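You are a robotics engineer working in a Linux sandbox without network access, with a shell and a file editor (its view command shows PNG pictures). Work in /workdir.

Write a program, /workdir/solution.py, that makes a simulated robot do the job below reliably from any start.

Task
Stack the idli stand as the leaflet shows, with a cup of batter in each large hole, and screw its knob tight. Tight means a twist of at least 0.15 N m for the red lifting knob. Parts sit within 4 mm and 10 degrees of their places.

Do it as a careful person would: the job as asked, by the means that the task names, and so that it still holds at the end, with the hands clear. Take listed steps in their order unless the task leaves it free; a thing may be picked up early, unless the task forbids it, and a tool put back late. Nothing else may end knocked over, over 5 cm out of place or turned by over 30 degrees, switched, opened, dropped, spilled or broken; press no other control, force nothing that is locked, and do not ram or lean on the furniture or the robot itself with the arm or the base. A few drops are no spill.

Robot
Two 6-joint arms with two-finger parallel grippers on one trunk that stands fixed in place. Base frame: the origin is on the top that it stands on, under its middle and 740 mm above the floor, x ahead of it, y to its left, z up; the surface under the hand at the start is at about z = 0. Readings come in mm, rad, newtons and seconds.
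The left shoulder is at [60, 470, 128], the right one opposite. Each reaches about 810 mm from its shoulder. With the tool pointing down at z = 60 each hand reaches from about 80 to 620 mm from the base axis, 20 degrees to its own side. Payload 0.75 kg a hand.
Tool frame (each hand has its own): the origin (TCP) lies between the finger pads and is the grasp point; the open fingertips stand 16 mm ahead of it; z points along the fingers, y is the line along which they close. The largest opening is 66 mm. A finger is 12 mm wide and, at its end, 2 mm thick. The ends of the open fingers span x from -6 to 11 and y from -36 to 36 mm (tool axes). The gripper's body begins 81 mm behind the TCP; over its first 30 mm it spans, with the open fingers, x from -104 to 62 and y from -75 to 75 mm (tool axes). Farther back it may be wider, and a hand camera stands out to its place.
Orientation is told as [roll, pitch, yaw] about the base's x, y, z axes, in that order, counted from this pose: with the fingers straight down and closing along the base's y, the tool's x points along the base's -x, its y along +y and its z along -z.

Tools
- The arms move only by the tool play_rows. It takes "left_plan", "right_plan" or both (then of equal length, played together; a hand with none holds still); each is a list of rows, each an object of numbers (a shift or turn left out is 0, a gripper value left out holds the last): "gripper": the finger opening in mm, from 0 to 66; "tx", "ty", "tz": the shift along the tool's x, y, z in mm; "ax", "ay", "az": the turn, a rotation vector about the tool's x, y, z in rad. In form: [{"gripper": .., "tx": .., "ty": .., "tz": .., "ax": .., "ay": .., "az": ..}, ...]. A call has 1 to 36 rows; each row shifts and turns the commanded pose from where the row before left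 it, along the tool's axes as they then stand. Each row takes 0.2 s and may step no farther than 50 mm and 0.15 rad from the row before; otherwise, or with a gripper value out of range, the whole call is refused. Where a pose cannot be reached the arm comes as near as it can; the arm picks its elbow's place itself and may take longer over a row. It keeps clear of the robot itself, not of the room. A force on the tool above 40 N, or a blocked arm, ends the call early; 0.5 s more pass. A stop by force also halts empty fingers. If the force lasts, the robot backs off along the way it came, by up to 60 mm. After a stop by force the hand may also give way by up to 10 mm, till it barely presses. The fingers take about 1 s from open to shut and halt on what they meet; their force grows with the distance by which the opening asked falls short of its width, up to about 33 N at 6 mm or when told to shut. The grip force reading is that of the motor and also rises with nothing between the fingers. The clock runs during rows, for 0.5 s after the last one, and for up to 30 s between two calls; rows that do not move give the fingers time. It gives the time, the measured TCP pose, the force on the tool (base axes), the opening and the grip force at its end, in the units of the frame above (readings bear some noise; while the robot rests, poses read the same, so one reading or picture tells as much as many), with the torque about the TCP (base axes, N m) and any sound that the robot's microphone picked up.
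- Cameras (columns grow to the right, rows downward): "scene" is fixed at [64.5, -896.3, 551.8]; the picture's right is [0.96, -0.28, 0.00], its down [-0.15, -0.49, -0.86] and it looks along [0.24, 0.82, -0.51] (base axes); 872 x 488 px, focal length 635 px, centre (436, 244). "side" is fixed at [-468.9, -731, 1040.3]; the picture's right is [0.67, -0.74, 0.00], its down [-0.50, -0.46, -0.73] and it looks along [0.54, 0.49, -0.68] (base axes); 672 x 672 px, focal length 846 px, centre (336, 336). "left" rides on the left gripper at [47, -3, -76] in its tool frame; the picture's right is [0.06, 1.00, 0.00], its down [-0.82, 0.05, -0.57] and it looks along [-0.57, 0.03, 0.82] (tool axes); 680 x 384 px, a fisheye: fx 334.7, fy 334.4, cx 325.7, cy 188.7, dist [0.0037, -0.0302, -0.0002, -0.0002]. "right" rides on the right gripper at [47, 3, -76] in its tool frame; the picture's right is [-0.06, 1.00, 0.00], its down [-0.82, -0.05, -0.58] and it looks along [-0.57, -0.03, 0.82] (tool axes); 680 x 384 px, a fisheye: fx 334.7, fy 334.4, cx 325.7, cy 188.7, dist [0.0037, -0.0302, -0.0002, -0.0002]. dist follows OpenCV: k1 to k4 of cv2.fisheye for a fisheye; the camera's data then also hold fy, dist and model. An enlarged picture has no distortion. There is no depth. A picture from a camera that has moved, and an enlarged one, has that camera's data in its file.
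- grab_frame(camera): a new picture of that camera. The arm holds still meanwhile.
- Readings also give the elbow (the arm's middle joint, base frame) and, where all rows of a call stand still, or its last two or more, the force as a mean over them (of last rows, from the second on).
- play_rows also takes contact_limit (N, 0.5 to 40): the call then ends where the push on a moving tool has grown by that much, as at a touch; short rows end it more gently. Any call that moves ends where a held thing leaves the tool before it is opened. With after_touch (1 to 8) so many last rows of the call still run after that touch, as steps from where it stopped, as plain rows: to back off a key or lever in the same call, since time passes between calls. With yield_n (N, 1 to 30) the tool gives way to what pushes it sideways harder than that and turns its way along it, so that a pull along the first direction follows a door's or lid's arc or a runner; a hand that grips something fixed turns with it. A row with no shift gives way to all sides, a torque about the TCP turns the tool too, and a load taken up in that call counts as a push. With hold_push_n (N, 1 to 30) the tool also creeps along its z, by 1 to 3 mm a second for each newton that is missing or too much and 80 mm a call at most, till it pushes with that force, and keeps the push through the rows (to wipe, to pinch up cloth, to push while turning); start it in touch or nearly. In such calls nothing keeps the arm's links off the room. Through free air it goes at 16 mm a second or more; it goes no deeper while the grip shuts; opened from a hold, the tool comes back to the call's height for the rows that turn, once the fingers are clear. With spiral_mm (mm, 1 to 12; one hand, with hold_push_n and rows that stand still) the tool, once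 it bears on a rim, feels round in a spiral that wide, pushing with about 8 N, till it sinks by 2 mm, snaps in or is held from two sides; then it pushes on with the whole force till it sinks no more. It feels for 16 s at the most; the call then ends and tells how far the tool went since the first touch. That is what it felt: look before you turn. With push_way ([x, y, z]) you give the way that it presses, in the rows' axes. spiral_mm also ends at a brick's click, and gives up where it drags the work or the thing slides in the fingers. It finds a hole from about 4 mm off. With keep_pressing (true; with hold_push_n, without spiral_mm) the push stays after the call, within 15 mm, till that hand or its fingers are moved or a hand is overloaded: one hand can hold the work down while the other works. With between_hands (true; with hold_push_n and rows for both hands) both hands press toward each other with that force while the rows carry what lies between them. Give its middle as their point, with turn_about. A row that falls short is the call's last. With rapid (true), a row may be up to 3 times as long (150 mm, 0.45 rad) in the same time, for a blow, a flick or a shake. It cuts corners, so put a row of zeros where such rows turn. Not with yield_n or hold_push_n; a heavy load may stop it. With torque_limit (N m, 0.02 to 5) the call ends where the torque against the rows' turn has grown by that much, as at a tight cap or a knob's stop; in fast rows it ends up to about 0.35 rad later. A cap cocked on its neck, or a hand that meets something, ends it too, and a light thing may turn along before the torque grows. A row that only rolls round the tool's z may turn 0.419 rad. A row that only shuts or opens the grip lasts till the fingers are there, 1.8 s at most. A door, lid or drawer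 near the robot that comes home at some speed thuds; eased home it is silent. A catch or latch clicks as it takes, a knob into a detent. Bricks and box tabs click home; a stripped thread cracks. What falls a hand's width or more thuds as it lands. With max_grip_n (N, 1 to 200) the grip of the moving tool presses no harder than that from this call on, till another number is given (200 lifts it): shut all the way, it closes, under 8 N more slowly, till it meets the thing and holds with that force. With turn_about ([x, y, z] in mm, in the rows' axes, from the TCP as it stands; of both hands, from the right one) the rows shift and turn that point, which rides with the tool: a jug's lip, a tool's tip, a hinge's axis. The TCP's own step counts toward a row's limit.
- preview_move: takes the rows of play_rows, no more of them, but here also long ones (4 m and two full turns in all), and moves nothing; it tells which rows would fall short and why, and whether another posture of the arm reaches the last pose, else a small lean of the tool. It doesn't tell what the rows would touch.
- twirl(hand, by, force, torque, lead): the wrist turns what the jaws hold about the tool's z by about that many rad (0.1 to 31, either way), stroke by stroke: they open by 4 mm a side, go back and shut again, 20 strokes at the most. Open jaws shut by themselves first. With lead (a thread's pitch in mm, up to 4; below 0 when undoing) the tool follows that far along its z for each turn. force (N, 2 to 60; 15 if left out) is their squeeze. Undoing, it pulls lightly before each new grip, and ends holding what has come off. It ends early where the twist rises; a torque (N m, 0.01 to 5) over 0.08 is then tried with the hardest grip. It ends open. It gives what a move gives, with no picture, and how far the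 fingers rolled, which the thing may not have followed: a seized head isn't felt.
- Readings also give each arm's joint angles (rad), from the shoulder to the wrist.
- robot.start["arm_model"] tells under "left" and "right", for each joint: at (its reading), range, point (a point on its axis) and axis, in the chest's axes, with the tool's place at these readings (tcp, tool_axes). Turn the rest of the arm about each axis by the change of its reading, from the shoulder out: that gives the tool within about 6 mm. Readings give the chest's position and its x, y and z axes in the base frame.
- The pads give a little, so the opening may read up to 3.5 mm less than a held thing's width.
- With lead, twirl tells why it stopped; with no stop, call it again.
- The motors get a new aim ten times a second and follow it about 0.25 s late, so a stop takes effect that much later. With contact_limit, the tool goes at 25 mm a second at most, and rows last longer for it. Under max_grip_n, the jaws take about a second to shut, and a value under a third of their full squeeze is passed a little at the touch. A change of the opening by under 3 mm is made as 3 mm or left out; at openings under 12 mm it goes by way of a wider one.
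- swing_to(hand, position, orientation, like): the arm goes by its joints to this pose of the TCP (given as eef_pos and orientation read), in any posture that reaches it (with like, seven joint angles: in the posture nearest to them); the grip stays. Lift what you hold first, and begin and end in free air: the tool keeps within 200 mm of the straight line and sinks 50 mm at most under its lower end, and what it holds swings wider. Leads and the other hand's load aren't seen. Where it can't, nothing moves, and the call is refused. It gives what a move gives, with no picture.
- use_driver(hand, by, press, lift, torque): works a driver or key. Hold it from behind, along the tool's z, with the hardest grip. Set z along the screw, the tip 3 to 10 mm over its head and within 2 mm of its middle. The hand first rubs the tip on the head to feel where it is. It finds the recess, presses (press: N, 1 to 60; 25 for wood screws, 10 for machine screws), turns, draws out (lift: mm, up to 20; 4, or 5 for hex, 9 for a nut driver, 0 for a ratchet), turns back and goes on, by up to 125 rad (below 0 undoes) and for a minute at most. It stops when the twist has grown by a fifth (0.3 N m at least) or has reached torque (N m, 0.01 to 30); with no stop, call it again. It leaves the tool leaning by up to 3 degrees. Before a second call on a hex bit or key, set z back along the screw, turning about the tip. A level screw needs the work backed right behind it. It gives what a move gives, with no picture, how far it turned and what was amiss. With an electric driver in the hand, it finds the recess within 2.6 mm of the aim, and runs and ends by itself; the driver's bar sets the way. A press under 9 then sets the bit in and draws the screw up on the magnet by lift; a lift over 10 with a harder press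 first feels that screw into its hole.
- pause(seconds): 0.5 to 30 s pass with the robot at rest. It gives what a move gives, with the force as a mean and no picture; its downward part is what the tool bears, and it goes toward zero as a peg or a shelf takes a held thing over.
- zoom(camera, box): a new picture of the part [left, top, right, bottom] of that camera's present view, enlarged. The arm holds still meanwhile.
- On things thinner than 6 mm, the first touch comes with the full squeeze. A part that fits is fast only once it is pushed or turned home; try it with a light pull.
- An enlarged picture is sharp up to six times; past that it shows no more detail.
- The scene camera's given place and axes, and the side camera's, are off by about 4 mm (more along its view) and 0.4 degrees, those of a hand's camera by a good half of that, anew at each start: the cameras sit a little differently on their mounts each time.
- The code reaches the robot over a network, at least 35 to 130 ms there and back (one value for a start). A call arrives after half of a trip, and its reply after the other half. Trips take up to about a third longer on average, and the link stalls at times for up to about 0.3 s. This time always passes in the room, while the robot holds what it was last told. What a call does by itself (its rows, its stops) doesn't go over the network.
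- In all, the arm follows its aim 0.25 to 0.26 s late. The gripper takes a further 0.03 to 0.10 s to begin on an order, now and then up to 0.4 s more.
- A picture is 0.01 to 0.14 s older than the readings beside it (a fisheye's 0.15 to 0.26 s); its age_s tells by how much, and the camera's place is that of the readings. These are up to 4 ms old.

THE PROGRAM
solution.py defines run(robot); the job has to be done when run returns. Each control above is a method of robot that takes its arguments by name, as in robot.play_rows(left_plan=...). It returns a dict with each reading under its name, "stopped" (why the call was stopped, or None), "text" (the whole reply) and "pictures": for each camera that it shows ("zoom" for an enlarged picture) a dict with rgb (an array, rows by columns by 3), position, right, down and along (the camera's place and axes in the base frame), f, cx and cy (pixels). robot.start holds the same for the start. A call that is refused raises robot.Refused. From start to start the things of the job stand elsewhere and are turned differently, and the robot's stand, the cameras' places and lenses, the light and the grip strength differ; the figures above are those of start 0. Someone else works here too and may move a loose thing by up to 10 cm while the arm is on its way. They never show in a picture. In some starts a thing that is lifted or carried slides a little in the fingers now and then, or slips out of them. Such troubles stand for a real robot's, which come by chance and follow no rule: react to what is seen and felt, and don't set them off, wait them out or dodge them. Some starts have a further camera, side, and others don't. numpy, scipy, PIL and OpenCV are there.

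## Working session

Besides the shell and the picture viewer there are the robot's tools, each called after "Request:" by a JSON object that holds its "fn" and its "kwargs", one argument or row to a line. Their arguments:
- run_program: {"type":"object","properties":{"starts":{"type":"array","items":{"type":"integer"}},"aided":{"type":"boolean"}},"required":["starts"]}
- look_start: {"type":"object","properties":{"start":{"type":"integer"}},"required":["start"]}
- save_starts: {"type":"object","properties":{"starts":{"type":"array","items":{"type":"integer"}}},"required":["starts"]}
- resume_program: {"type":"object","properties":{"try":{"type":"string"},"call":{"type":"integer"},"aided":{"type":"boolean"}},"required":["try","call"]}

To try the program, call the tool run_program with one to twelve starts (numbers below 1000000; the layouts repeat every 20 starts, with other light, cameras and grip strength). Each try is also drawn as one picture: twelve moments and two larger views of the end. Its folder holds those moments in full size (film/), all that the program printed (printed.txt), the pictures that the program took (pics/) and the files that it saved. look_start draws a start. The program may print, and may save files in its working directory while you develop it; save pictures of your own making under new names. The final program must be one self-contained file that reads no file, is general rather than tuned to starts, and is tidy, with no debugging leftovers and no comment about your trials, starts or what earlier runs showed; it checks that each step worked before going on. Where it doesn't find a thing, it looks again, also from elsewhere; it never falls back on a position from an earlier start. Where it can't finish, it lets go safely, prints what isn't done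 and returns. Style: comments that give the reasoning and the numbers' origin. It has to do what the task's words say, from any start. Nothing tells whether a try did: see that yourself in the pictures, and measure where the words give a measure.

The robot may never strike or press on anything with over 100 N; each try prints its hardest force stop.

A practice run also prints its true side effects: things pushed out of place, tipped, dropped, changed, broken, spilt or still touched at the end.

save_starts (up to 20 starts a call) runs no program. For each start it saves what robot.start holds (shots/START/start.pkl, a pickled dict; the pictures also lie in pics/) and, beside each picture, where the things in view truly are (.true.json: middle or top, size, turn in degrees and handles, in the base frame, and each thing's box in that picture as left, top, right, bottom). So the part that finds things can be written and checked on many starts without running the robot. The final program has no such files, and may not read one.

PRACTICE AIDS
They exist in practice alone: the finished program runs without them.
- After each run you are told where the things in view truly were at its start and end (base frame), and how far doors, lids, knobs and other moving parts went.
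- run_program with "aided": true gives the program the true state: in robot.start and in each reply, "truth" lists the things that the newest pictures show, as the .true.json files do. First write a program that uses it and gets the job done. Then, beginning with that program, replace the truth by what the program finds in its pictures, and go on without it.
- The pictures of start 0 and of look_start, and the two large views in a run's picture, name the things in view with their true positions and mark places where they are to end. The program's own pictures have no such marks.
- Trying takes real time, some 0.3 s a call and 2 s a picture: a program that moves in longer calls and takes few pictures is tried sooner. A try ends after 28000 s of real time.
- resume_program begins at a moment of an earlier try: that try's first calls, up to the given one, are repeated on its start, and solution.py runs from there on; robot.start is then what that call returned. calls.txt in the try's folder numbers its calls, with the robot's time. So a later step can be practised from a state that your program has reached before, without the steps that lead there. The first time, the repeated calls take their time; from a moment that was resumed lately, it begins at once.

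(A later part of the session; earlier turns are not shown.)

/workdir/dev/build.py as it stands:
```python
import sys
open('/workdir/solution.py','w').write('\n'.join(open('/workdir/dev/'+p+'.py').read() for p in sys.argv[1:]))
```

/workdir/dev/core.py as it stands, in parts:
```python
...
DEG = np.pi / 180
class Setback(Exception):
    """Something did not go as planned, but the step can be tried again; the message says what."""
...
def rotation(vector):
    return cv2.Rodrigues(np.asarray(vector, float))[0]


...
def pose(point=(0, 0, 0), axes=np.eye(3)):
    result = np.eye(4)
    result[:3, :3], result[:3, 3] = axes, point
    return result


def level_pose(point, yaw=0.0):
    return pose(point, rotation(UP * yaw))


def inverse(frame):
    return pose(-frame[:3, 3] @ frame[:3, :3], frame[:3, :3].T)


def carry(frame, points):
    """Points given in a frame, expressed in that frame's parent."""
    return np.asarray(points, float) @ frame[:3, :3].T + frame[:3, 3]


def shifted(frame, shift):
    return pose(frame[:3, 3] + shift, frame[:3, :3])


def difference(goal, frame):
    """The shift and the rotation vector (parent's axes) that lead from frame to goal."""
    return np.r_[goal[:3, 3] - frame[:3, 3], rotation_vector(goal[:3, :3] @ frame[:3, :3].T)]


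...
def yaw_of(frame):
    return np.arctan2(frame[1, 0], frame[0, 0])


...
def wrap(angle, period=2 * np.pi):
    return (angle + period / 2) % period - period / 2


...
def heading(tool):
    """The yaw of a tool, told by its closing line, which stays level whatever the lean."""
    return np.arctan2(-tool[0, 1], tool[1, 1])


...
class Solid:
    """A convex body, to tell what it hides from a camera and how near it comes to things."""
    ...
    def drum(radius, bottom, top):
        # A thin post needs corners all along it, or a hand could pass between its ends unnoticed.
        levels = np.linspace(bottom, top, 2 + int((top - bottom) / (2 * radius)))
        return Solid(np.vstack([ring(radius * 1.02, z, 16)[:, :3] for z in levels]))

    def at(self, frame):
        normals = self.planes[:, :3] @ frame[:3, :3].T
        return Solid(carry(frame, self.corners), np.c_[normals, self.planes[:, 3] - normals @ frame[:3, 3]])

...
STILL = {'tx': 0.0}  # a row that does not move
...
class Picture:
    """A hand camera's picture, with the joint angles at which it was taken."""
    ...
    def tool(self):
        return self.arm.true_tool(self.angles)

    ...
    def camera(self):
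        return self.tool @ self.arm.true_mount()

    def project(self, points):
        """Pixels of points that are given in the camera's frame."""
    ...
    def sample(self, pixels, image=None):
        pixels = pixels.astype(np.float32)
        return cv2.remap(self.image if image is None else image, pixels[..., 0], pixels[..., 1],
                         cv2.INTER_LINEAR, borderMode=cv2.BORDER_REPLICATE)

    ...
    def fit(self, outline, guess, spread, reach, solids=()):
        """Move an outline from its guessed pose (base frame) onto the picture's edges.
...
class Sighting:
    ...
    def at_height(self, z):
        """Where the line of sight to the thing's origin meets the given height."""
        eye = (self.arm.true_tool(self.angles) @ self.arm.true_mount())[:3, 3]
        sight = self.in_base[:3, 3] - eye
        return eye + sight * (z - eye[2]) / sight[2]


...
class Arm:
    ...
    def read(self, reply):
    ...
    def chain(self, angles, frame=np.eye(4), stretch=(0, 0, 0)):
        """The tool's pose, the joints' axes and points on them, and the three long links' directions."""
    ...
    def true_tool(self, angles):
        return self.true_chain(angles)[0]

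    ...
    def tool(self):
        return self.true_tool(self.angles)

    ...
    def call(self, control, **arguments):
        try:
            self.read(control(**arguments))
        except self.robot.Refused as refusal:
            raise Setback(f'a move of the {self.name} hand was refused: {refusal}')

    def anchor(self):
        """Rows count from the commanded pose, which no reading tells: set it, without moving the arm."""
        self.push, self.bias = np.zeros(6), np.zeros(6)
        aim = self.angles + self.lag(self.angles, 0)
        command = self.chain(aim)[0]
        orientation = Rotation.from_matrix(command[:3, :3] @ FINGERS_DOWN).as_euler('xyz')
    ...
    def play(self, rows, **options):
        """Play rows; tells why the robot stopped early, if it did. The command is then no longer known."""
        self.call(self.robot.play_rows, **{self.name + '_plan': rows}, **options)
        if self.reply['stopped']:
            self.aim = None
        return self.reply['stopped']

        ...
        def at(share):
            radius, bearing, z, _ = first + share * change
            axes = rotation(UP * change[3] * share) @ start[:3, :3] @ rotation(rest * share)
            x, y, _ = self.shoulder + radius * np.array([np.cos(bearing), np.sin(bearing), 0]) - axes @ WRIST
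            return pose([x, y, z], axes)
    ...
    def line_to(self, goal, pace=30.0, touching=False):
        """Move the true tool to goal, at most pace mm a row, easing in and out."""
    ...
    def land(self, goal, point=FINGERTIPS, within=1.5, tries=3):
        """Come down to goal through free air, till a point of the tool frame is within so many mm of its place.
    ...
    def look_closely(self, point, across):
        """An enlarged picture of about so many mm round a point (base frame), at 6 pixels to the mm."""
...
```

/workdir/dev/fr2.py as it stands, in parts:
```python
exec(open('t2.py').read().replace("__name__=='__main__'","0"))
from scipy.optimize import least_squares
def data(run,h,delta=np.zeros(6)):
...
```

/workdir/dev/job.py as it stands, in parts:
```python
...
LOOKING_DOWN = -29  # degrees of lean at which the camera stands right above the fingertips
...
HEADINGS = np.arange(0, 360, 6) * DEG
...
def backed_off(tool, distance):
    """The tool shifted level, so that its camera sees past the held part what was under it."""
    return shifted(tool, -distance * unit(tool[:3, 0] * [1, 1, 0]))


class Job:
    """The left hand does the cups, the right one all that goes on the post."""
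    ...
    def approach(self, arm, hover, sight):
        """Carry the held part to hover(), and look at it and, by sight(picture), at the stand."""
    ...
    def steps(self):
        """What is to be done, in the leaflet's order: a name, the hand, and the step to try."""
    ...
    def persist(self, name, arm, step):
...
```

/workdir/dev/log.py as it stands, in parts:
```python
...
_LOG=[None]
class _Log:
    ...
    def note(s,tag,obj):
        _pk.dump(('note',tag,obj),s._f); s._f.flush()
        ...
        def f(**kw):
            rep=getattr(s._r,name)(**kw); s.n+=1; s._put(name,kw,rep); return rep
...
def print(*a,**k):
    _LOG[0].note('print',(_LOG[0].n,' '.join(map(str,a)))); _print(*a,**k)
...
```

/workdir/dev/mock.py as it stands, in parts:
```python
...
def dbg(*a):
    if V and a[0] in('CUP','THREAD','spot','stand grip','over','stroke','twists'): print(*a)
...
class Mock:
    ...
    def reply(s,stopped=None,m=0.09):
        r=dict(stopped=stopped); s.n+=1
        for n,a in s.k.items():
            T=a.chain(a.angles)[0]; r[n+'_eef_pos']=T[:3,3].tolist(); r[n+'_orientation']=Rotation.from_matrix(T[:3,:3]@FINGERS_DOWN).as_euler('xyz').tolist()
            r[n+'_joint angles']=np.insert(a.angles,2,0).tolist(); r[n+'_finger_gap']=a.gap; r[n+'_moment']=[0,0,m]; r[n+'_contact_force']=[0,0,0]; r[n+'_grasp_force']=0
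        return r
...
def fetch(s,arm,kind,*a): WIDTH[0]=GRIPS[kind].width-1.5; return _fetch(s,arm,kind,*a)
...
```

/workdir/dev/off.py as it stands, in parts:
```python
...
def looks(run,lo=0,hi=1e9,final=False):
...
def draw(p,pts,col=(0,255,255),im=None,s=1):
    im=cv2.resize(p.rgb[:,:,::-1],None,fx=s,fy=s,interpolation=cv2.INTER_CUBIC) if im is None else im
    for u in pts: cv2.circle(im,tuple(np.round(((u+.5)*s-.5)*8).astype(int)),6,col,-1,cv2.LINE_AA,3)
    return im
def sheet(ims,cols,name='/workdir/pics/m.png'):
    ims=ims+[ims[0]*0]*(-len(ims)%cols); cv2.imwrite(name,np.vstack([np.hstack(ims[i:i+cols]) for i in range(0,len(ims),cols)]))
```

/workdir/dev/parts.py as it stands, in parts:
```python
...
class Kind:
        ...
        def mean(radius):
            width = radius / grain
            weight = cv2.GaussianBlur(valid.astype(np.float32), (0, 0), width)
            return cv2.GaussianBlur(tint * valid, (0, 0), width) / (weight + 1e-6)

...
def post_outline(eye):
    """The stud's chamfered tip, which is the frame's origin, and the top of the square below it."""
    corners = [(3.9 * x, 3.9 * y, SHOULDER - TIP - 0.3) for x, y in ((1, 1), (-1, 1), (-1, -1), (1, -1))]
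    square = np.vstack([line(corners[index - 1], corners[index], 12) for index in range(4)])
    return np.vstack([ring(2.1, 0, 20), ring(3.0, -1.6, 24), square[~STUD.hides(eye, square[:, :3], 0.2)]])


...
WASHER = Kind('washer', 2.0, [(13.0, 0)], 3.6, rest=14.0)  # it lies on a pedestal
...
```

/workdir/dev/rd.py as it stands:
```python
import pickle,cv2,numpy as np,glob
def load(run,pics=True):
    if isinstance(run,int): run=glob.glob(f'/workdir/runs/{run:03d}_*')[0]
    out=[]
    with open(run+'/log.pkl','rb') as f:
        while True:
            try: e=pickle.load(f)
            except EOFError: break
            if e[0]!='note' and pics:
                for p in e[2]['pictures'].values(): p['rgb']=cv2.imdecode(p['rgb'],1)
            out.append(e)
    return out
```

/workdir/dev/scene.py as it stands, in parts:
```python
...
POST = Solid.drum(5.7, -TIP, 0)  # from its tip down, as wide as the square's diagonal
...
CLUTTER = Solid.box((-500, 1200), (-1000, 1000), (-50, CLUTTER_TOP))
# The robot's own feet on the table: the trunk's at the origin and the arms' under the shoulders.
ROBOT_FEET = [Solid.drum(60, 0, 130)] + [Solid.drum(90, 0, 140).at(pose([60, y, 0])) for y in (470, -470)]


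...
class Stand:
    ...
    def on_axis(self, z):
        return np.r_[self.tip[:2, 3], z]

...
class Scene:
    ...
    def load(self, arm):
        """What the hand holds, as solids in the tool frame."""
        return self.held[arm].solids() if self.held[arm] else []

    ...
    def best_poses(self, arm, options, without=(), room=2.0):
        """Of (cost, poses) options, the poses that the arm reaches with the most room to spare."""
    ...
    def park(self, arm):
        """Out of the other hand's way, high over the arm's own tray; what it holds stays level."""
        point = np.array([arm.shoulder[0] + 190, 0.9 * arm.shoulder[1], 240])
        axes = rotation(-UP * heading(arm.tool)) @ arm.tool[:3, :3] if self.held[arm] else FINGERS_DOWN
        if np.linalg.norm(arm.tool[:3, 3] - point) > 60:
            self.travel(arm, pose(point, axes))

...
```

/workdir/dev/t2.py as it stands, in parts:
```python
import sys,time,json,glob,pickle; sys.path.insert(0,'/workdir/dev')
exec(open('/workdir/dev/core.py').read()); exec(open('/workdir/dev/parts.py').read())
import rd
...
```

View /workdir/runs/015_start13/film.png

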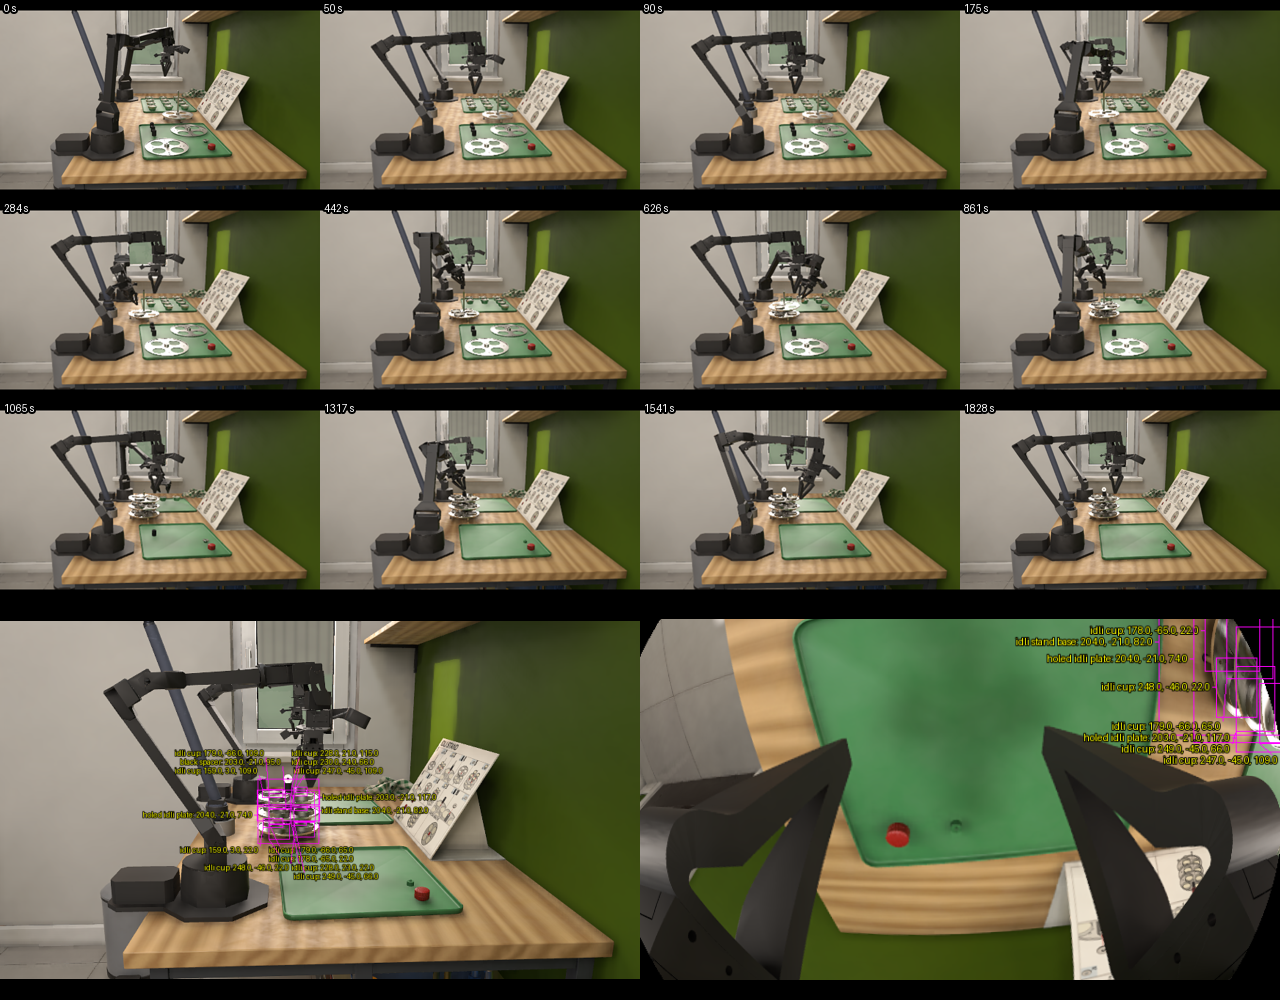

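```bash
cd /workdir && ls runs/006_start0/pics | tail -12; python3 - <<'EOF'
import cv2,numpy as np,glob
fs=sorted(glob.glob('/workdir/runs/006_start0/pics/0[6-9]*_zoom.png'))
ims=[cv2.imread(f) for f in fs]; print([(f[-12:],i.shape) for f,i in zip(fs,ims)])
ims=[cv2.resize(i,(int(i.shape[1]*420/i.shape[0]),420)) for i in ims]
cv2.imwrite('/workdir/pics/m.png',np.hstack(ims))
EOF
```

```text
061_left.json
061_left.png
062_zoom.json
062_zoom.png
066_left.json
066_left.png
067_zoom.json
067_zoom.png
072_left.json
072_left.png
073_zoom.json
073_zoom.png
[('062_zoom.png', (680, 680, 3)), ('067_zoom.png', (680, 680, 3)), ('073_zoom.png', (680, 680, 3))]
```

View /workdir/pics/m.png

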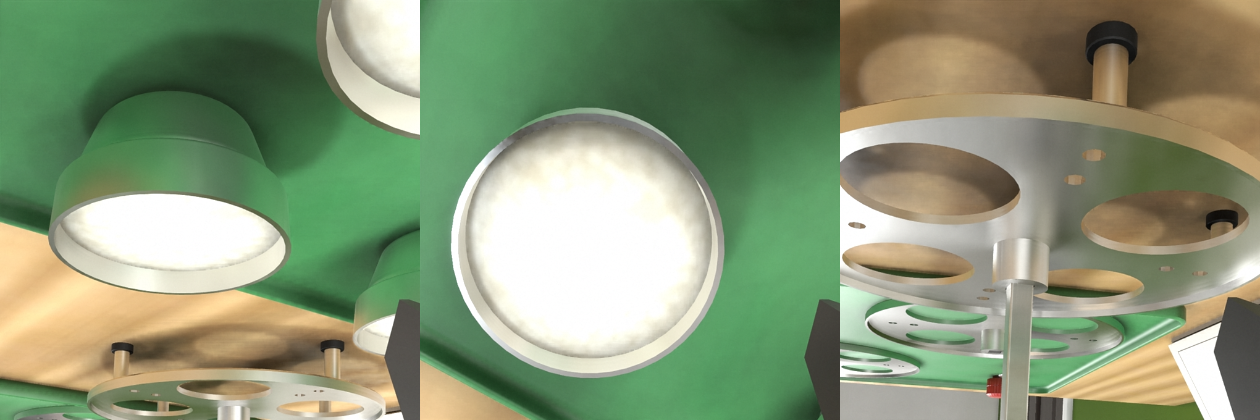

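```bash
cd /workdir && cat > dev/q3.py <<'EOF'
import sys; sys.path.insert(0,'/workdir/dev'); import rd,glob,numpy as np
np.set_printoptions(suppress=True,linewidth=200,precision=2)
for r in (1,14,19):
    L=rd.load(f'/workdir/runs/015_start{r}',False); on=False; print('==',r)
    for n,t,o in L:
        if n=='note' and t=='print':
            if 'THREAD washer' in o[1]: on=True
            if on and not o[1].startswith(('stand','reached','gap')): print(o[0],o[1].replace('array','').replace('np.float64','').replace('  ',' ')[:170])
            if o[1].startswith('first stroke'): break
        if on and n=='play_rows' and 'hold_push_n' in t:
            print('    ',o['n'],[l for l in o['text'].split('\n') if 'touch' in l or 'spiral' in l],o['clock'])
    print({o['arm']:(o['errors'][18:22]*1e3).round(1) for n,t,o in L if n=='note' and t=='look'})
EOF
python3 dev/q3.py
```

```text
== 1
831 THREAD washer 168.0
833 washer seen ((1.0), (1.0), ([-0.1, -1.7, -0. ]))
841 held 0 23.4 ((0.81), (0.53), ([ 0.2, 0.3, -0. , -0. , 0. , 0. ]))
842 post ((0.69), (0.69), ([ 1.401, -0.227, -0.013]))
844 over [ 0.222 -0.505 0.144] 167.61
845 stage 159.0 [0.119 1.702 1.422]
846 stage 156.0 [0.427 1.188 2.425]
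850 seated ((0.92), (0.69), ([ 0.5, -0.3, 0. , 0. , 0. , 0. ]), True)
852 knob seen ((0.86), (0.86), ([-1.4, -3.1, 0. ]))
860 held 0 28.9 ((0.95), (0.55), ([ 0.1, 1. , -0.2, 0.2, -0.2, -0. ]))
861 post ((0.86), (0.46), ([ 0.714, -0.475, 0.07 ]))
     864 [] 1768.7
864 pressed [ 2.564 -3.585 0.31 ] None [2.7, 5.3, 8.6]
     868 ['the right tool went since the first touch: [0.7, 2.0, 0.4]'] 1790.8
868 pressed [ 1.22  3.554 -0.563] None [-4.5, -12.2, 9.6]
868 Setback at setting the knob on: the knob does not go onto the stud
874 held 0 28.5 ((0.78), (0.44), ([ 0.4, -0.1, -1.2, 0.2, -0.2, 0. ]))
875 post ((0.89), (0.48), ([-0.32 , -0.418, 0.07 ]))
     880 [] 1809.2
880 pressed [ 2.022 -4.926 -0.056] None [2.1, 5.1, 8.4]
     884 ['the right tool went since the first touch: [-0.6, -0.4, -3.3]'] 1831.2
884 pressed [ 0.322 0.602 -3.497] None [2.5, -2.2, 2.5]
887 first stroke [-6.142 -1.584 -5.013] None [-0.28, 0.04, 0.1]
{'left': array([-0.3,  1.4,  0.8,  0.4]), 'right': array([-0.1, -0.7, -7.4, -5.9])}
== 14
512 THREAD washer -0.0
514 washer seen ((0.97), (0.97), ([-0.3, 0.2, -0. ]))
523 held 0 23.5 ((0.83), (0.55), ([ 2.1, -1.5, 0. , -0. , 0. , -0. ]))
524 post ((0.65), (0.65), ([ 0.34 , -0.474, 0.003]))
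526 over [-0.159 0.7  1.418] 156.181
527 stage 159.0 [-0.411 0.282 6.976]
527 Setback at the washer: the washer does not slide down the post
530 THREAD washer -0.0
532 held 0 23.5 ((0.74), (0.48), ([ 0. , 0.1, 0. , -0. , -0. , -0. ]))
533 post ((0.68), (0.68), ([ 0.007, -0.103, -0.001]))
536 over [0.168 0.327 1.176] 156.386
537 stage 159.0 [ 1.018 -0.23 -2.43 ]
538 stage 156.0 [ 1.065 -0.372 -0.092]
542 seated ((0.74), (0.39), ([-0.1, -0.8, 0. , -0. , 0. , 0. ]), True)
545 knob seen ((0.8), (0.8), ([-0.8, -0.5, 0. ]))
554 held 0 28.5 ((0.67), (0.41), ([ 2.3, 1.4, 0.9, 0.6, -0.6, 0. ]))
555 post ((0.8), (0.44), ([ 0.854, -1.523, 0.035]))
     558 [] 1258.0
558 pressed [ 3.636 -4.399 1.495] None [-0.3, 1.9, 7.5]
     562 ['the right tool went since the first touch: [1.5, 1.3, -0.2]'] 1279.5
562 pressed [0.963 2.386 1.399] None [-2.4, 11.0, 9.4]
562 Setback at setting the knob on: the knob does not go onto the stud
568 held 0 28.5 ((0.78), (0.48), ([ 0.2, 0.2, -0.2, 0.2, 0.2, 0. ]))
569 post ((0.84), (0.45), ([ 0.73 , 0.321, -0.035]))
     572 [] 1292.2
572 pressed [ 2.435 -4.763 1.288] None [0.1, 1.8, 8.8]
     578 ['the right tool went since the first touch: [1.7, 1.5, -3.4]'] 1318.6
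578 pressed [ 1.876 2.555 -1.936] None [2.5, -0.5, 6.0]
581 first stroke [-0.304 3.605 -3.943] None [-0.17, 0.07, 0.13]
{'left': array([ 0.2, -0.9, -1.8, -4. ]), 'right': array([ 0.1, -1.8, -4.3, -2.5])}
== 19
614 THREAD washer 168.0
617 washer seen ((1.0), (1.0), ([-0.2, 0. , -0. ]))
625 held 0 23.4 ((0.79), (0.52), ([ 0.9, -2.1, 0. , -0. , -0. , -0. ]))
626 post ((0.71), (0.71), ([-0.008, -1.278, -0.004]))
632 over [ 0.491 0.48 -0.821] 168.176
633 stage 159.0 [0.302 0.401 6.089]
633 Setback at the washer: the washer does not slide down the post
636 THREAD washer 168.0
638 held 0 23.4 ((0.83), (0.55), ([ 0.2, 0.3, -0. , -0. , 0. , 0. ]))
639 post ((0.64), (0.64), ([-0.132, 0.288, 0.  ]))
643 over [ 0.122 -0.153 -0.923] 167.955
644 stage 159.0 [0.257 0.082 6.068]
644 Setback at the washer: the washer does not slide down the post
647 THREAD washer 168.0
649 held 0 23.4 ((0.81), (0.53), ([-0. , -0.1, 0. , -0. , 0. , 0. ]))
650 post ((0.64), (0.64), ([-0.12 , -0.254, 0.001]))
652 over [ 0.124 0.625 -0.378] 168.553
653 stage 159.0 [ 0.816 -1.667 -0.298]
654 stage 156.0 [ 0.601 -0.846 0.77 ]
658 seated ((0.92), (0.69), ([-0.2, -0.7, 0. , 0. , 0. , -0. ]), True)
660 knob seen ((0.86), (0.86), ([-0.5, -0.6, -0. ]))
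670 held 0 29.2 ((0.81), (0.55), ([ 3.1, -0.4, 0.6, 0.2, -0.2, -0. ]))
671 post ((0.86), (0.46), ([ 0.333, -1.444, 0.105]))
     674 [] 1448.3
674 pressed [ 2.747 -4.628 0.76 ] None [3.0, 5.6, 8.5]
     681 ['the right tool went since the first touch: [1.1, 4.1, -1.3]'] 1477.3
681 pressed [ 0.761 5.249 -0.747] None [-2.0, -13.2, 9.4]
681 Setback at setting the knob on: the knob does not go onto the stud
687 held 0 29.2 ((0.79), (0.52), ([-0.5, -0.4, 1. , 0.2, -0.1, 0. ]))
688 post ((0.84), (0.47), ([ 0.283, 0.337, -0.07 ]))
     691 [] 1490.4
691 pressed [ 3.132 -4.518 0.804] None [1.9, 6.5, 7.8]
     695 ['the right tool went since the first touch: [4.5, 9.2, -5.5]'] 1509.8
695 pressed [ 4.008 10.476 -4.872] stopped in row 7 (right hand): it sank and bears again, or is held from two sides; the commanded pose is now the measured one [0.3, 0.3, -0
698 first stroke [1.622 9.702 2.62 ] None [0.06, -0.04, 0.04]
{'left': array([-0.4, -0.1, -2.5, -7.1]), 'right': array([ 0.2, -0.5, -0.8,  1.1])}
```

```bash
cd /workdir && cat > dev/q4.py <<'EOF'
exec(open('/workdir/dev/off.py').read())
for r in (1,13,14,19,4):
    prev=None; out=[]
    for p in looks(f'015_start{r}',200,900):
        if p.fisheye is None and prev is not None and prev.n==p.n-1:
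            h,w=p.rgb.shape[:2]; u,v=np.meshgrid(np.arange(w),np.arange(h))
            rays=np.dstack([(u-p.centre[0])/p.focal[0],(v-p.centre[1])/p.focal[1],np.ones_like(u,float)])
            a=prev.sample(prev.project(rays),prev.rgb).astype(np.float32).mean(2); b=cv2.GaussianBlur(p.rgb.astype(np.float32).mean(2),(0,0),1.5)
            try:
                M=cv2.findTransformECC(b,a,np.eye(2,3,dtype=np.float32),cv2.MOTION_TRANSLATION)
                out.append((p.n,round(M[0],2),(M[1][:,2]/6).round(2).tolist(),(p.angles-prev.angles).round(4).any()))
            except Exception as e: out.append((p.n,'x'))
        prev=p
    print(r,out)
EOF
python3 dev/q4.py
```

```text
1 [(215, 0.97, [-0.10000000149011612, -0.029999999329447746], np.False_), (238, 0.93, [-0.10000000149011612, -0.05999999865889549], np.True_), (335, 0.96, [-0.23999999463558197, -0.12999999523162842], np.True_), (363, 0.96, [-0.10999999940395355, -0.07000000029802322], np.False_), (817, 0.94, [-0.15000000596046448, -0.07999999821186066], np.False_), (842, 0.92, [-0.11999999731779099, -0.11999999731779099], np.False_), (861, 0.95, [-0.05999999865889549, 0.07999999821186066], np.False_), (875, 0.95, [-0.009999999776482582, 0.12999999523162842], np.False_)]
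13 [(201, 0.98, [-0.07999999821186066, -0.009999999776482582], np.True_), (229, 0.94, [-0.0, -0.05000000074505806], np.True_), (374, 0.98, [-0.14000000059604645, 0.009999999776482582], np.True_), (396, 0.96, [0.17000000178813934, -0.05000000074505806], np.True_), (530, 0.94, [-0.09000000357627869, -0.05000000074505806], np.True_), (553, 0.92, [-0.05000000074505806, -0.07000000029802322], np.False_), (562, 0.93, [-0.05999999865889549, -0.10000000149011612], np.True_), (575, 0.92, [-0.07999999821186066, -0.10999999940395355], np.True_)]
14 [(209, 0.98, [-0.1599999964237213, -0.009999999776482582], np.False_), (231, 0.9, [-0.03999999910593033, -0.07999999821186066], np.False_), (347, 0.98, [-0.09000000357627869, -0.07000000029802322], np.True_), (371, 0.95, [0.029999999329447746, -0.10000000149011612], np.False_), (499, 0.95, [-0.05000000074505806, 0.019999999552965164], np.False_), (524, 0.92, [-0.03999999910593033, -0.05999999865889549], np.False_), (533, 0.92, [-0.05000000074505806, -0.05000000074505806], np.False_), (555, 0.96, [-0.05000000074505806, 0.10999999940395355], np.False_), (569, 0.96, [-0.029999999329447746, 0.009999999776482582], np.False_)]
19 [(224, 0.98, [-0.05000000074505806, -0.03999999910593033], np.False_), (244, 0.93, [-0.009999999776482582, -0.09000000357627869], np.True_), (255, 0.92, [-0.0, -0.019999999552965164], np.False_), (349, 0.96, [-0.14000000059604645, -0.05000000074505806], np.True_), (360, 0.96, [-0.07000000029802322, -0.029999999329447746], np.True_), (381, 0.97, [-0.10999999940395355, -0.05000000074505806], np.True_), (392, 0.96, [-0.07999999821186066, -0.07000000029802322], np.True_), (603, 0.95, [-0.09000000357627869, -0.10000000149011612], np.True_), (626, 0.93, [-0.03999999910593033, -0.09000000357627869], np.True_), (639, 0.93, [-0.05999999865889549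, -0.05000000074505806], np.True_), (650, 0.93, [-0.07999999821186066, -0.10999999940395355], np.False_), (671, 0.97, [-0.05999999865889549, -0.029999999329447746], np.True_), (688, 0.96, [-0.07999999821186066, 0.029999999329447746], np.True_)]
4 [(312, 0.98, [-0.029999999329447746, -0.12999999523162842], np.False_), (337, 0.94, [-0.09000000357627869, -0.029999999329447746], np.False_)]
```

```bash
cd /workdir && python3 - <<'EOF'
import re
p='dev/core.py'; s=open(p).read()
s=s.replace("""        except self.robot.Refused as refusal:
            raise Setback(f'a move of the {self.name} hand was refused: {refusal}')
""","""        except self.robot.Refused as refusal:
            self.aim = None
            raise Setback(f'a move of the {self.name} hand was refused: {refusal}')
        for name in self.reply:
            if 'out of reach' in name:  # the command has stayed where the arm got to
                self.aim = None
                raise Setback(name)
""")
open(p,'w').write(s)
p='dev/scene.py'; s=open(p).read()
s=s.replace("""# The robot's own feet on the table: the trunk's at the origin and the arms' under the shoulders.
ROBOT_FEET = [Solid.drum(60, 0, 130)] + [Solid.drum(90, 0, 140).at(pose([60, y, 0])) for y in (470, -470)]
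""","""# The robot's own body: the trunk's foot, its pole that leans back by 19.5 degrees (with the 15 mm
# that the robot keeps from it), and the arms' feet under the shoulders.
ROBOT_BODY = [Solid.drum(55, 0, 60), Solid.drum(48, 0, 120),
              Solid.drum(34, 100, 600).at(pose([40, 0, 0], rotation([0, -19.5 * DEG, 0]))),
              *(Solid.drum(90, 0, 140).at(pose([60, y, 0])) for y in (470, -470))]
""").replace("ROBOT_FEET","ROBOT_BODY")
open(p,'w').write(s)
EOF
cat > dev/expW.py <<'EOF'

def run(robot):
    job = Job(robot)
    for name, arm, step in itertools.islice(job.steps(), 3):
        job.persist(name, arm, step)
    scene, stand, arm = job.scene, job.scene.stand, job.right
    scene.park(job.left)
    job.persist('w', arm, lambda: job.fetch(arm, WASHER, LOOKING_DOWN))
    held = scene.held[arm]
    tip = stand.tip[2, 3]
    rng = np.random.default_rng(1)

    def goal(z, yaw, off=(0, 0)):
        return level_pose(stand.on_axis(tip + 2 + z) + [*off, 0], yaw) @ inverse(held.frame)

    def shot(tag):
        p = arm.look_closely(stand.tip[:3, 3], 30)
        _LOG[0].note('shot', dict(n=p.n, tag=tag, tip=stand.tip, held=held.frame, aim=arm.aim, angles=arm.angles, force=arm.reply['right_contact_force']))

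    def step(joint, by):
        aim = arm.aim + np.eye(6)[joint] * by
        d = difference(inverse(arm.chain(arm.aim)[0]) @ arm.chain(aim)[0], np.eye(4))
        arm.play([dict(zip(('tx', 'ty', 'tz', 'ax', 'ay', 'az'), d.tolist())), STILL, STILL])
        arm.aim = aim

    for want in (-20, 165):
        options = [(10 * abs(wrap(heading(goal(0, yaw)) - want * DEG)), [goal(10, yaw), goal(-6, yaw), backed_off(goal(10, yaw), 40)]) for yaw in HEADINGS]
        yaw = yaw_of(scene.best_poses(arm, options, [POST, CLUTTER], room=0)[0] @ held.frame)
        job.approach(arm, lambda: backed_off(goal(10, yaw), 24), job.survey.sight_post)
        shot('aside')
        arm.line_to(goal(12, yaw), 15)
        arm.land(goal(4, yaw), tries=1)
        shot('over')
        for off in ((12, 0), (-12, 0), (0, 12), (0, -12)):
            arm.line_to(goal(12, yaw, off), 15)
            arm.line_to(goal(4, yaw), 8)
            shot(f'from {off}')
        for joint, size in ((4, 0.003), (3, 0.003), (0, 0.002)):
            for sign in (1, 1, 1, 1, -1, -1, -1, -1, -1, -1, -1, -1, 1, 1, 1, 1):
                step(joint, sign * size)
                shot(f'j{joint} {sign}')
    dbg('PUSHES')
    for k in range(24):
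        off = rng.normal(0, 0.5, 2)
        arm.line_to(goal(10, yaw, off), 8)
        arm.line_to(goal(3, yaw, off), 6)
        shot('before')
        arm.line_to(goal(-3, yaw, off), 2.5, touching=True)
        shot('after')
EOF
python3 dev/build.py core parts scene survey job expW log; python3 dev/mock.py 2 13 14 2>&1 | tail
```

```text
== start 14 Setback at cup 2 of tier 1: the left hand finds no clear way to [188. -49.  81.]
Setback at cup 2 of tier 1: the left hand finds no clear way to [188. -49.  81.]
Setback at cup 2 of tier 1: the left hand finds no clear way to [188. -49.  81.]
Setback at cup 2 of tier 1: the left hand finds no clear way to [188. -49.  81.]
Setback at cup 2 of tier 1: the left hand finds no clear way to [188. -49.  81.]
Setback at cup 2 of tier 1: the left hand finds no clear way to [188. -49.  81.]
Setback at cup 2 of tier 1: the left hand finds no clear way to [188. -49.  81.]
Setback at cup 2 of tier 1: the left hand finds no clear way to [188. -49.  81.]
Not done: cup 2 of tier 1 and all that follows, as it failed 8 times.
   calls 87 pics 24 clock 227 cpu 39
```

Request:
{"fn": "run_program", "kwargs": {
  "starts": [13,19,14]
}}

```text
start 13: the program ran to its end; ended at 618 s after 476 calls; force stops 0; side effects: idli washer is still touched; picture: runs/016_start13/film.png
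truly, at the start (base frame, mm): idli stand base middle [394.0, -52.0, 82.0], turned -84.0 degrees; idli cup middle [241.0, 401.0, 19.0], turned -87.0 degrees; idli cup middle [247.0, 309.0, 19.0], turned -87.0 degrees; idli cup middle [252.0, 218.0, 19.0], turned -87.0 degrees; idli cup middle [257.0, 126.0, 19.0], turned -87.0 degrees; black spacer middle [242.0, -222.0, 18.0], turned -87.0 degrees; holed idli plate middle [418.0, -273.0, 13.0], turned -87.0 degrees; idli cup middle [346.0, 407.0, 19.0], turned -87.0 degrees; idli cup middle [351.0, 315.0, 19.0], turned -87.0 degrees; idli cup middle [357.0, 223.0, 19.0], turned -87.0 degrees; idli cup middle [362.0, 132.0, 19.0], turned -87.0 degrees; black spacer middle [245.0, -277.0, 18.0], turned -87.0 degrees; holed idli plate middle [292.0, -467.0, 13.0], turned -87.0 degrees; idli cup middle [451.0, 413.0, 19.0], turned -87.0 degrees; idli cup middle [456.0, 321.0, 19.0], turned -87.0 degrees; idli cup middle [461.0, 229.0, 19.0], turned -87.0 degrees
truly, at the end (base frame, mm): idli stand base middle [203.0, -25.0, 82.0], turned -75.0 degrees; idli cup middle [241.0, 401.0, 19.0], turned -87.0 degrees; idli cup middle [247.0, 309.0, 19.0], turned -87.0 degrees; idli cup middle [252.0, 218.0, 19.0], turned -87.0 degrees; idli cup middle [257.0, 126.0, 19.0], turned -87.0 degrees; black spacer middle [241.0, -222.0, 18.0], turned -87.0 degrees; holed idli plate middle [417.0, -273.0, 13.0], turned -87.0 degrees; idli cup middle [346.0, 407.0, 19.0], turned -87.0 degrees; idli cup middle [351.0, 315.0, 19.0], turned -87.0 degrees; idli cup middle [357.0, 223.0, 19.0], turned -87.0 degrees; idli cup middle [362.0, 132.0, 19.0], turned -87.0 degrees; black spacer middle [244.0, -277.0, 18.0], turned -87.0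 degrees; holed idli plate middle [292.0, -467.0, 13.0], turned -87.0 degrees; idli cup middle [451.0, 413.0, 19.0], turned -87.0 degrees; idli cup middle [456.0, 321.0, 19.0], turned -87.0 degrees; idli cup middle [461.0, 229.0, 19.0], turned -87.0 degrees

start 19: the program ran to its end; ended at 601 s after 477 calls; force stops 0; side effects: idli washer is still touched; picture: runs/016_start19/film.png
truly, at the start (base frame, mm): idli stand base middle [382.0, 50.0, 82.0], turned -90.0 degrees; idli cup middle [236.0, 490.0, 19.0], turned -89.0 degrees; idli cup middle [238.0, 398.0, 19.0], turned -89.0 degrees; idli cup middle [240.0, 306.0, 19.0], turned -89.0 degrees; idli cup middle [242.0, 214.0, 19.0], turned -89.0 degrees; black spacer middle [233.0, -131.0, 18.0], turned -85.0 degrees; holed idli plate middle [411.0, -175.0, 13.0], turned -85.0 degrees; idli cup middle [341.0, 493.0, 19.0], turned -89.0 degrees; idli cup middle [343.0, 401.0, 19.0], turned -89.0 degrees; idli cup middle [345.0, 309.0, 19.0], turned -89.0 degrees; idli cup middle [347.0, 217.0, 19.0], turned -89.0 degrees; black spacer middle [238.0, -186.0, 18.0], turned -85.0 degrees; holed idli plate middle [292.0, -374.0, 13.0], turned -85.0 degrees; idli cup middle [446.0, 495.0, 19.0], turned -89.0 degrees; idli cup middle [448.0, 403.0, 19.0], turned -89.0 degrees; idli cup middle [450.0, 311.0, 19.0], turned -89.0 degrees
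truly, at the end (base frame, mm): idli stand base middle [224.0, 8.0, 82.0], turned -70.0 degrees; idli cup middle [236.0, 490.0, 19.0], turned -89.0 degrees; idli cup middle [238.0, 398.0, 19.0], turned -89.0 degrees; idli cup middle [240.0, 306.0, 19.0], turned -89.0 degrees; idli cup middle [242.0, 214.0, 19.0], turned -89.0 degrees; black spacer middle [233.0, -131.0, 18.0], turned -85.0 degrees; holed idli plate middle [411.0, -175.0, 13.0], turned -85.0 degrees; idli cup middle [341.0, 493.0, 19.0], turned -89.0 degrees; idli cup middle [343.0, 401.0, 19.0], turned -89.0 degrees; idli cup middle [345.0, 309.0, 19.0], turned -89.0 degrees; idli cup middle [347.0, 217.0, 19.0], turned -89.0 degrees; black spacer middle [238.0, -186.0, 18.0], turned -85.0 degrees; holed idli plate middle [292.0, -374.0, 13.0], turned -85.0 degrees; idli cup middle [446.0, 495.0, 19.0], turned -89.0 degrees; idli cup middle [448.0, 403.0, 19.0], turned -89.0 degrees; idli cup middle [450.0, 311.0, 19.0], turned -89.0 degrees

start 14: the program ran to its end; ended at 580 s after 474 calls; force stops 0; side effects: idli washer is still touched; picture: runs/016_start14/film.png
truly, at the start (base frame, mm): idli stand base middle [407.0, -50.0, 82.0], turned -97.0 degrees; idli cup middle [249.0, 400.0, 19.0], turned -90.0 degrees; idli cup middle [250.0, 308.0, 19.0], turned -90.0 degrees; idli cup middle [250.0, 216.0, 19.0], turned -90.0 degrees; idli cup middle [251.0, 124.0, 19.0], turned -90.0 degrees; black spacer middle [254.0, -208.0, 18.0], turned -93.0 degrees; holed idli plate middle [423.0, -278.0, 13.0], turned -93.0 degrees; idli cup middle [354.0, 401.0, 19.0], turned -90.0 degrees; idli cup middle [355.0, 309.0, 19.0], turned -90.0 degrees; idli cup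 middle [355.0, 217.0, 19.0], turned -90.0 degrees; idli cup middle [356.0, 125.0, 19.0], turned -90.0 degrees; black spacer middle [251.0, -263.0, 18.0], turned -93.0 degrees; holed idli plate middle [277.0, -456.0, 13.0], turned -93.0 degrees; idli cup middle [459.0, 402.0, 19.0], turned -90.0 degrees; idli cup middle [460.0, 310.0, 19.0], turned -90.0 degrees; idli cup middle [460.0, 218.0, 19.0], turned -90.0 degrees
truly, at the end (base frame, mm): idli stand base middle [203.0, -26.0, 82.0], turned -77.0 degrees; idli cup middle [249.0, 400.0, 19.0], turned -90.0 degrees; idli cup middle [250.0, 308.0, 19.0], turned -90.0 degrees; idli cup middle [250.0, 216.0, 19.0], turned -90.0 degrees; idli cup middle [251.0, 124.0, 19.0], turned -90.0 degrees; black spacer middle [254.0, -208.0, 18.0], turned -93.0 degrees; holed idli plate middle [423.0, -278.0, 13.0], turned -93.0 degrees; idli cup middle [354.0, 401.0, 19.0], turned -90.0 degrees; idli cup middle [355.0, 309.0, 19.0], turned -90.0 degrees; idli cup middle [355.0, 217.0, 19.0], turned -90.0 degrees; idli cup middle [356.0, 125.0, 19.0], turned -90.0 degrees; black spacer middle [251.0, -263.0, 18.0], turned -93.0 degrees; holed idli plate middle [277.0, -456.0, 13.0], turned -93.0 degrees; idli cup middle [459.0, 402.0, 19.0], turned -90.0 degrees; idli cup middle [460.0, 310.0, 19.0], turned -90.0 degrees; idli cup middle [460.0, 218.0, 19.0], turned -90.0 degrees
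```

```bash
cd /workdir && cat > dev/w1.py <<'EOF'
exec(open('/workdir/dev/off.py').read())
def shots(run):
    L=rd.load('/workdir/runs/'+run,False); S={o['n']:o for n,t,o in L if n=='note' and t=='shot'}
    for p in looks(run,min(S),max(S)):
        if p.n in S:
            s=S[p.n]; q=Picture(p.data,p.arm,6*np.linalg.norm(carry(inverse(p.camera),s['tip'][:3,3]))/p.data['f']); q.n=p.n; q.s=s; q.data=p.data
            yield q
if __name__=='__main__':
    ims=[]
    for r in (13,19,14):
        P=list(shots(f'016_start{r}'))
        for i in (0,1,2,55,108,109,110,111): ims.append(cv2.putText(cv2.resize(P[i].data['rgb'][:,:,::-1],(170,170),interpolation=cv2.INTER_AREA),P[i].s['tag'],(2,12),0,.4,(0,255,255)))
    sheet(ims,8)
EOF
python3 dev/w1.py
```

```text
(no output)
```

View /workdir/pics/m.png

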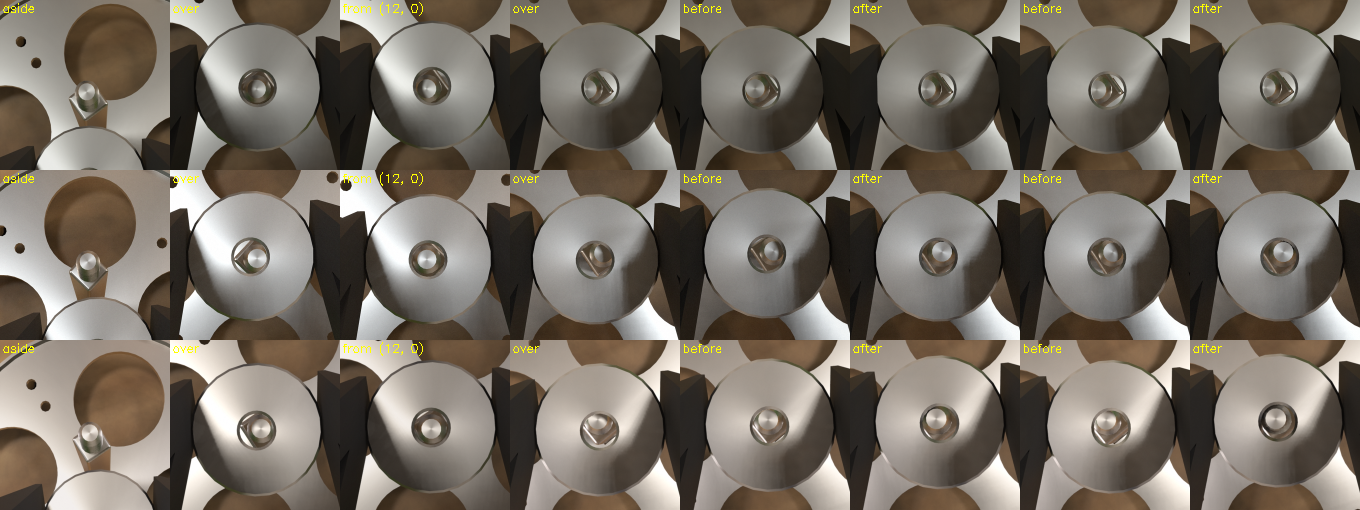

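```bash
cd /workdir && cat > dev/w2.py <<'EOF'
__name__='x'; exec(open('/workdir/dev/w1.py').read())
def measure(p):
    s=p.s; wg=p.tool@s['held']
    w=p.fit(WASHER.outline,wg,[2,2,.05,.001,.001,.001],1.0); W=w.in_base if w else wg
    eye=p.camera[:3,3]
    def outline(e,tipf=s['tip']):
        m=post_outline(e)
        if s['tag']=='aside': return m
        # e is the eye in the post's frame
        rel=inverse(tipf)[:3,:3]@(W[:3,3]-eye)+e
        t=(rel[2]-e[2])/(m[:,2]-e[2]); q=e[:2]+(m[:,:2]-e[:2])*t[:,None]
        return m[np.linalg.norm(q-rel[:2],axis=1)<3.2]
    best=None
    for dx in np.arange(-2.5,2.6,1):
        for dy in np.arange(-2.5,2.6,1):
            f=p.fit(outline,shifted(s['tip'],[dx,dy,0]),[2,2,.05,.001,.001,.001],.5)
            if f and (best is None or f.match*np.sqrt(len(outline(inverse(f.frame)[:3,3])))>best[0]): best=(f.match*np.sqrt(len(outline(inverse(f.frame)[:3,3]))),f)
    f=best[1]; X=carry(f.frame,outline(inverse(f.frame)[:3,3])[:,:3])
    return W,f.at_height(s['tip'][2,3]),f.match,p.project(X)
if True:
    r=int(sys.argv[1]); R=[]; ims=[]
    for p in shots(f'016_start{r}'):
        W,T,m,px=measure(p); s=p.s
        R.append(dict(n=p.n,tag=s['tag'],W=W,T=T,m=m,tip=s['tip'],Wp=p.tool@s['held'],angles=p.angles,aim=s['aim'],force=s['force'],cmd=p.arm.true_tool(s['aim'])@s['held']))
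        im=draw(p,px,s=2); c=p.project(carry(inverse(p.camera),W[:3,3]))*2; c=np.clip(c.astype(int),55,im.shape[0]-55); ims.append(im[c[1]-55:c[1]+55,c[0]-55:c[0]+55])
    pickle.dump(R,open(f'/tmp/w{r}.pkl','wb')); sheet(ims[::2],13,f'/workdir/pics/w{r}.png')
EOF
nproc; for r in 13 19 14; do OMP_NUM_THREADS=1 python3 dev/w2.py $r & done; wait
cat > dev/w3.py <<'EOF'
import pickle,numpy as np,sys
np.set_printoptions(suppress=True,linewidth=200,precision=2,sign=' ',floatmode='fixed')
for r in (13,19,14):
    R=pickle.load(open(f'/tmp/w{r}.pkl','rb')); print('==',r)
    for o in R:
        if o['tag'][0] in 'j' or o['tag'] in('before','after'): continue
        print(o['n'],o['tag'].ljust(14),'post seen-assumed',(o['T']-o['tip'][:3,3])[:2],'washer seen-assumed',(o['W']-o['Wp'])[:2,3],'true off',(o['W'][:3,3]-o['T']),round(o['m'],2))
EOF
python3 dev/w3.py
```

```text
2
== 13
127 aside          post seen-assumed [-0.28  0.36] washer seen-assumed [ 0.49  0.02] true off [22.34 -7.83 11.34] 0.56
130 over           post seen-assumed [ 0.21 -0.19] washer seen-assumed [ 0.17 -0.08] true off [-0.06  0.10  7.48] 0.85
133 from (12, 0)   post seen-assumed [ 0.25 -0.24] washer seen-assumed [ 0.16 -0.11] true off [-0.04  1.00  4.70] 0.95
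136 from (-12, 0)  post seen-assumed [ 0.39 -0.63] washer seen-assumed [ 0.15 -0.10] true off [ 0.59  1.05  7.11] 0.67
139 from (0, 12)   post seen-assumed [ 0.26 -0.25] washer seen-assumed [ 0.11 -0.08] true off [-0.07  1.12  4.40] 0.92
142 from (0, -12)  post seen-assumed [ 0.47 -0.23] washer seen-assumed [-0.10  0.14] true off [ 0.07 -0.22  6.07] 0.87
245 aside          post seen-assumed [ 0.45  0.11] washer seen-assumed [-0.16 -0.34] true off [-26.02   5.99  14.38] 0.58
248 over           post seen-assumed [-0.48 -0.40] washer seen-assumed [-0.12 -0.08] true off [-0.73 -2.29  4.49] 0.7
251 from (12, 0)   post seen-assumed [-0.27  0.16] washer seen-assumed [-0.20 -0.07] true off [-0.82 -2.29  5.61] 0.95
254 from (-12, 0)  post seen-assumed [-0.53  0.14] washer seen-assumed [-0.07 -0.10] true off [-1.77 -1.82  5.70] 0.76
257 from (0, 12)   post seen-assumed [-0.51  0.35] washer seen-assumed [-0.13 -0.06] true off [-1.31 -0.45  5.43] 0.91
260 from (0, -12)  post seen-assumed [-0.52  0.02] washer seen-assumed [-0.12 -0.10] true off [-0.78 -3.17  7.09] 0.79
== 19
128 aside          post seen-assumed [-0.29  0.53] washer seen-assumed [ 0.19 -0.09] true off [22.67 -8.89 12.41] 0.5
131 over           post seen-assumed [ 0.07 -0.04] washer seen-assumed [ 0.19 -0.10] true off [-0.43 -0.88  5.51] 0.85
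134 from (12, 0)   post seen-assumed [-0.05  0.18] washer seen-assumed [ 0.19 -0.12] true off [ 0.65  0.45  4.11] 0.84
137 from (-12, 0)  post seen-assumed [-0.32  0.55] washer seen-assumed [ 0.20 -0.12] true off [-1.08 -0.53  7.80] 0.7
140 from (0, 12)   post seen-assumed [-0.01  0.14] washer seen-assumed [ 0.17 -0.08] true off [ 0.98 -1.02  3.93] 0.92
143 from (0, -12)  post seen-assumed [-0.09 -0.18] washer seen-assumed [ 0.11  0.02] true off [ 0.93  0.21  7.11] 0.89
246 aside          post seen-assumed [ 0.53 -0.42] washer seen-assumed [-0.08  0.07] true off [-24.85   8.38  10.28] 0.6
249 over           post seen-assumed [-0.20  0.32] washer seen-assumed [-0.02  0.00] true off [-1.25  1.73  6.94] 0.82
252 from (12, 0)   post seen-assumed [-0.33  0.17] washer seen-assumed [ 0.09 -0.03] true off [ 0.93  2.28  4.25] 0.94
255 from (-12, 0)  post seen-assumed [-1.24  0.34] washer seen-assumed [ 0.07 -0.05] true off [-1.19  1.67  6.08] 0.73
258 from (0, 12)   post seen-assumed [-2.31  0.54] washer seen-assumed [ 0.19 -0.03] true off [ 0.23  1.51  4.09] 0.66
261 from (0, -12)  post seen-assumed [-0.04  0.23] washer seen-assumed [ 0.14 -0.07] true off [-1.59  0.90  6.88] 0.93
== 14
126 aside          post seen-assumed [ 0.03  0.10] washer seen-assumed [ 0.24  0.35] true off [23.33 -5.97 12.93] 0.83
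129 over           post seen-assumed [ 0.35 -0.01] washer seen-assumed [ 0.24  0.19] true off [ 0.23 -0.95  7.42] 0.77
132 from (12, 0)   post seen-assumed [ 0.33  0.35] washer seen-assumed [ 0.32  0.03] true off [-0.08 -0.16  4.17] 0.82
135 from (-12, 0)  post seen-assumed [ 0.27 -0.03] washer seen-assumed [ 0.28  0.03] true off [ 0.49  0.10  7.10] 0.85
138 from (0, 12)   post seen-assumed [ 0.68 -0.34] washer seen-assumed [ 0.33 -0.05] true off [-0.58 -1.03  5.29] 0.79
141 from (0, -12)  post seen-assumed [ 0.27  0.23] washer seen-assumed [ 0.24  0.23] true off [ 1.01  0.32  6.62] 0.84
243 aside          post seen-assumed [-2.01  0.55] washer seen-assumed [-0.22 -0.01] true off [-21.60  10.17   9.91] 0.51
246 over           post seen-assumed [-2.29  1.14] washer seen-assumed [-0.23 -0.11] true off [-0.43 -0.23  5.62] 0.74
249 from (12, 0)   post seen-assumed [-0.80 -1.17] washer seen-assumed [-0.18 -0.15] true off [-1.70  1.57  4.14] 0.7
252 from (-12, 0)  post seen-assumed [-0.40  0.08] washer seen-assumed [-0.18 -0.13] true off [-1.10 -0.12  4.25] 0.82
255 from (0, 12)   post seen-assumed [-2.37  1.15] washer seen-assumed [-0.24 -0.08] true off [ 0.45 -0.18  4.21] 0.72
258 from (0, -12)  post seen-assumed [-0.85  0.49] washer seen-assumed [-0.23 -0.08] true off [-1.70  0.57  7.14] 0.72
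```

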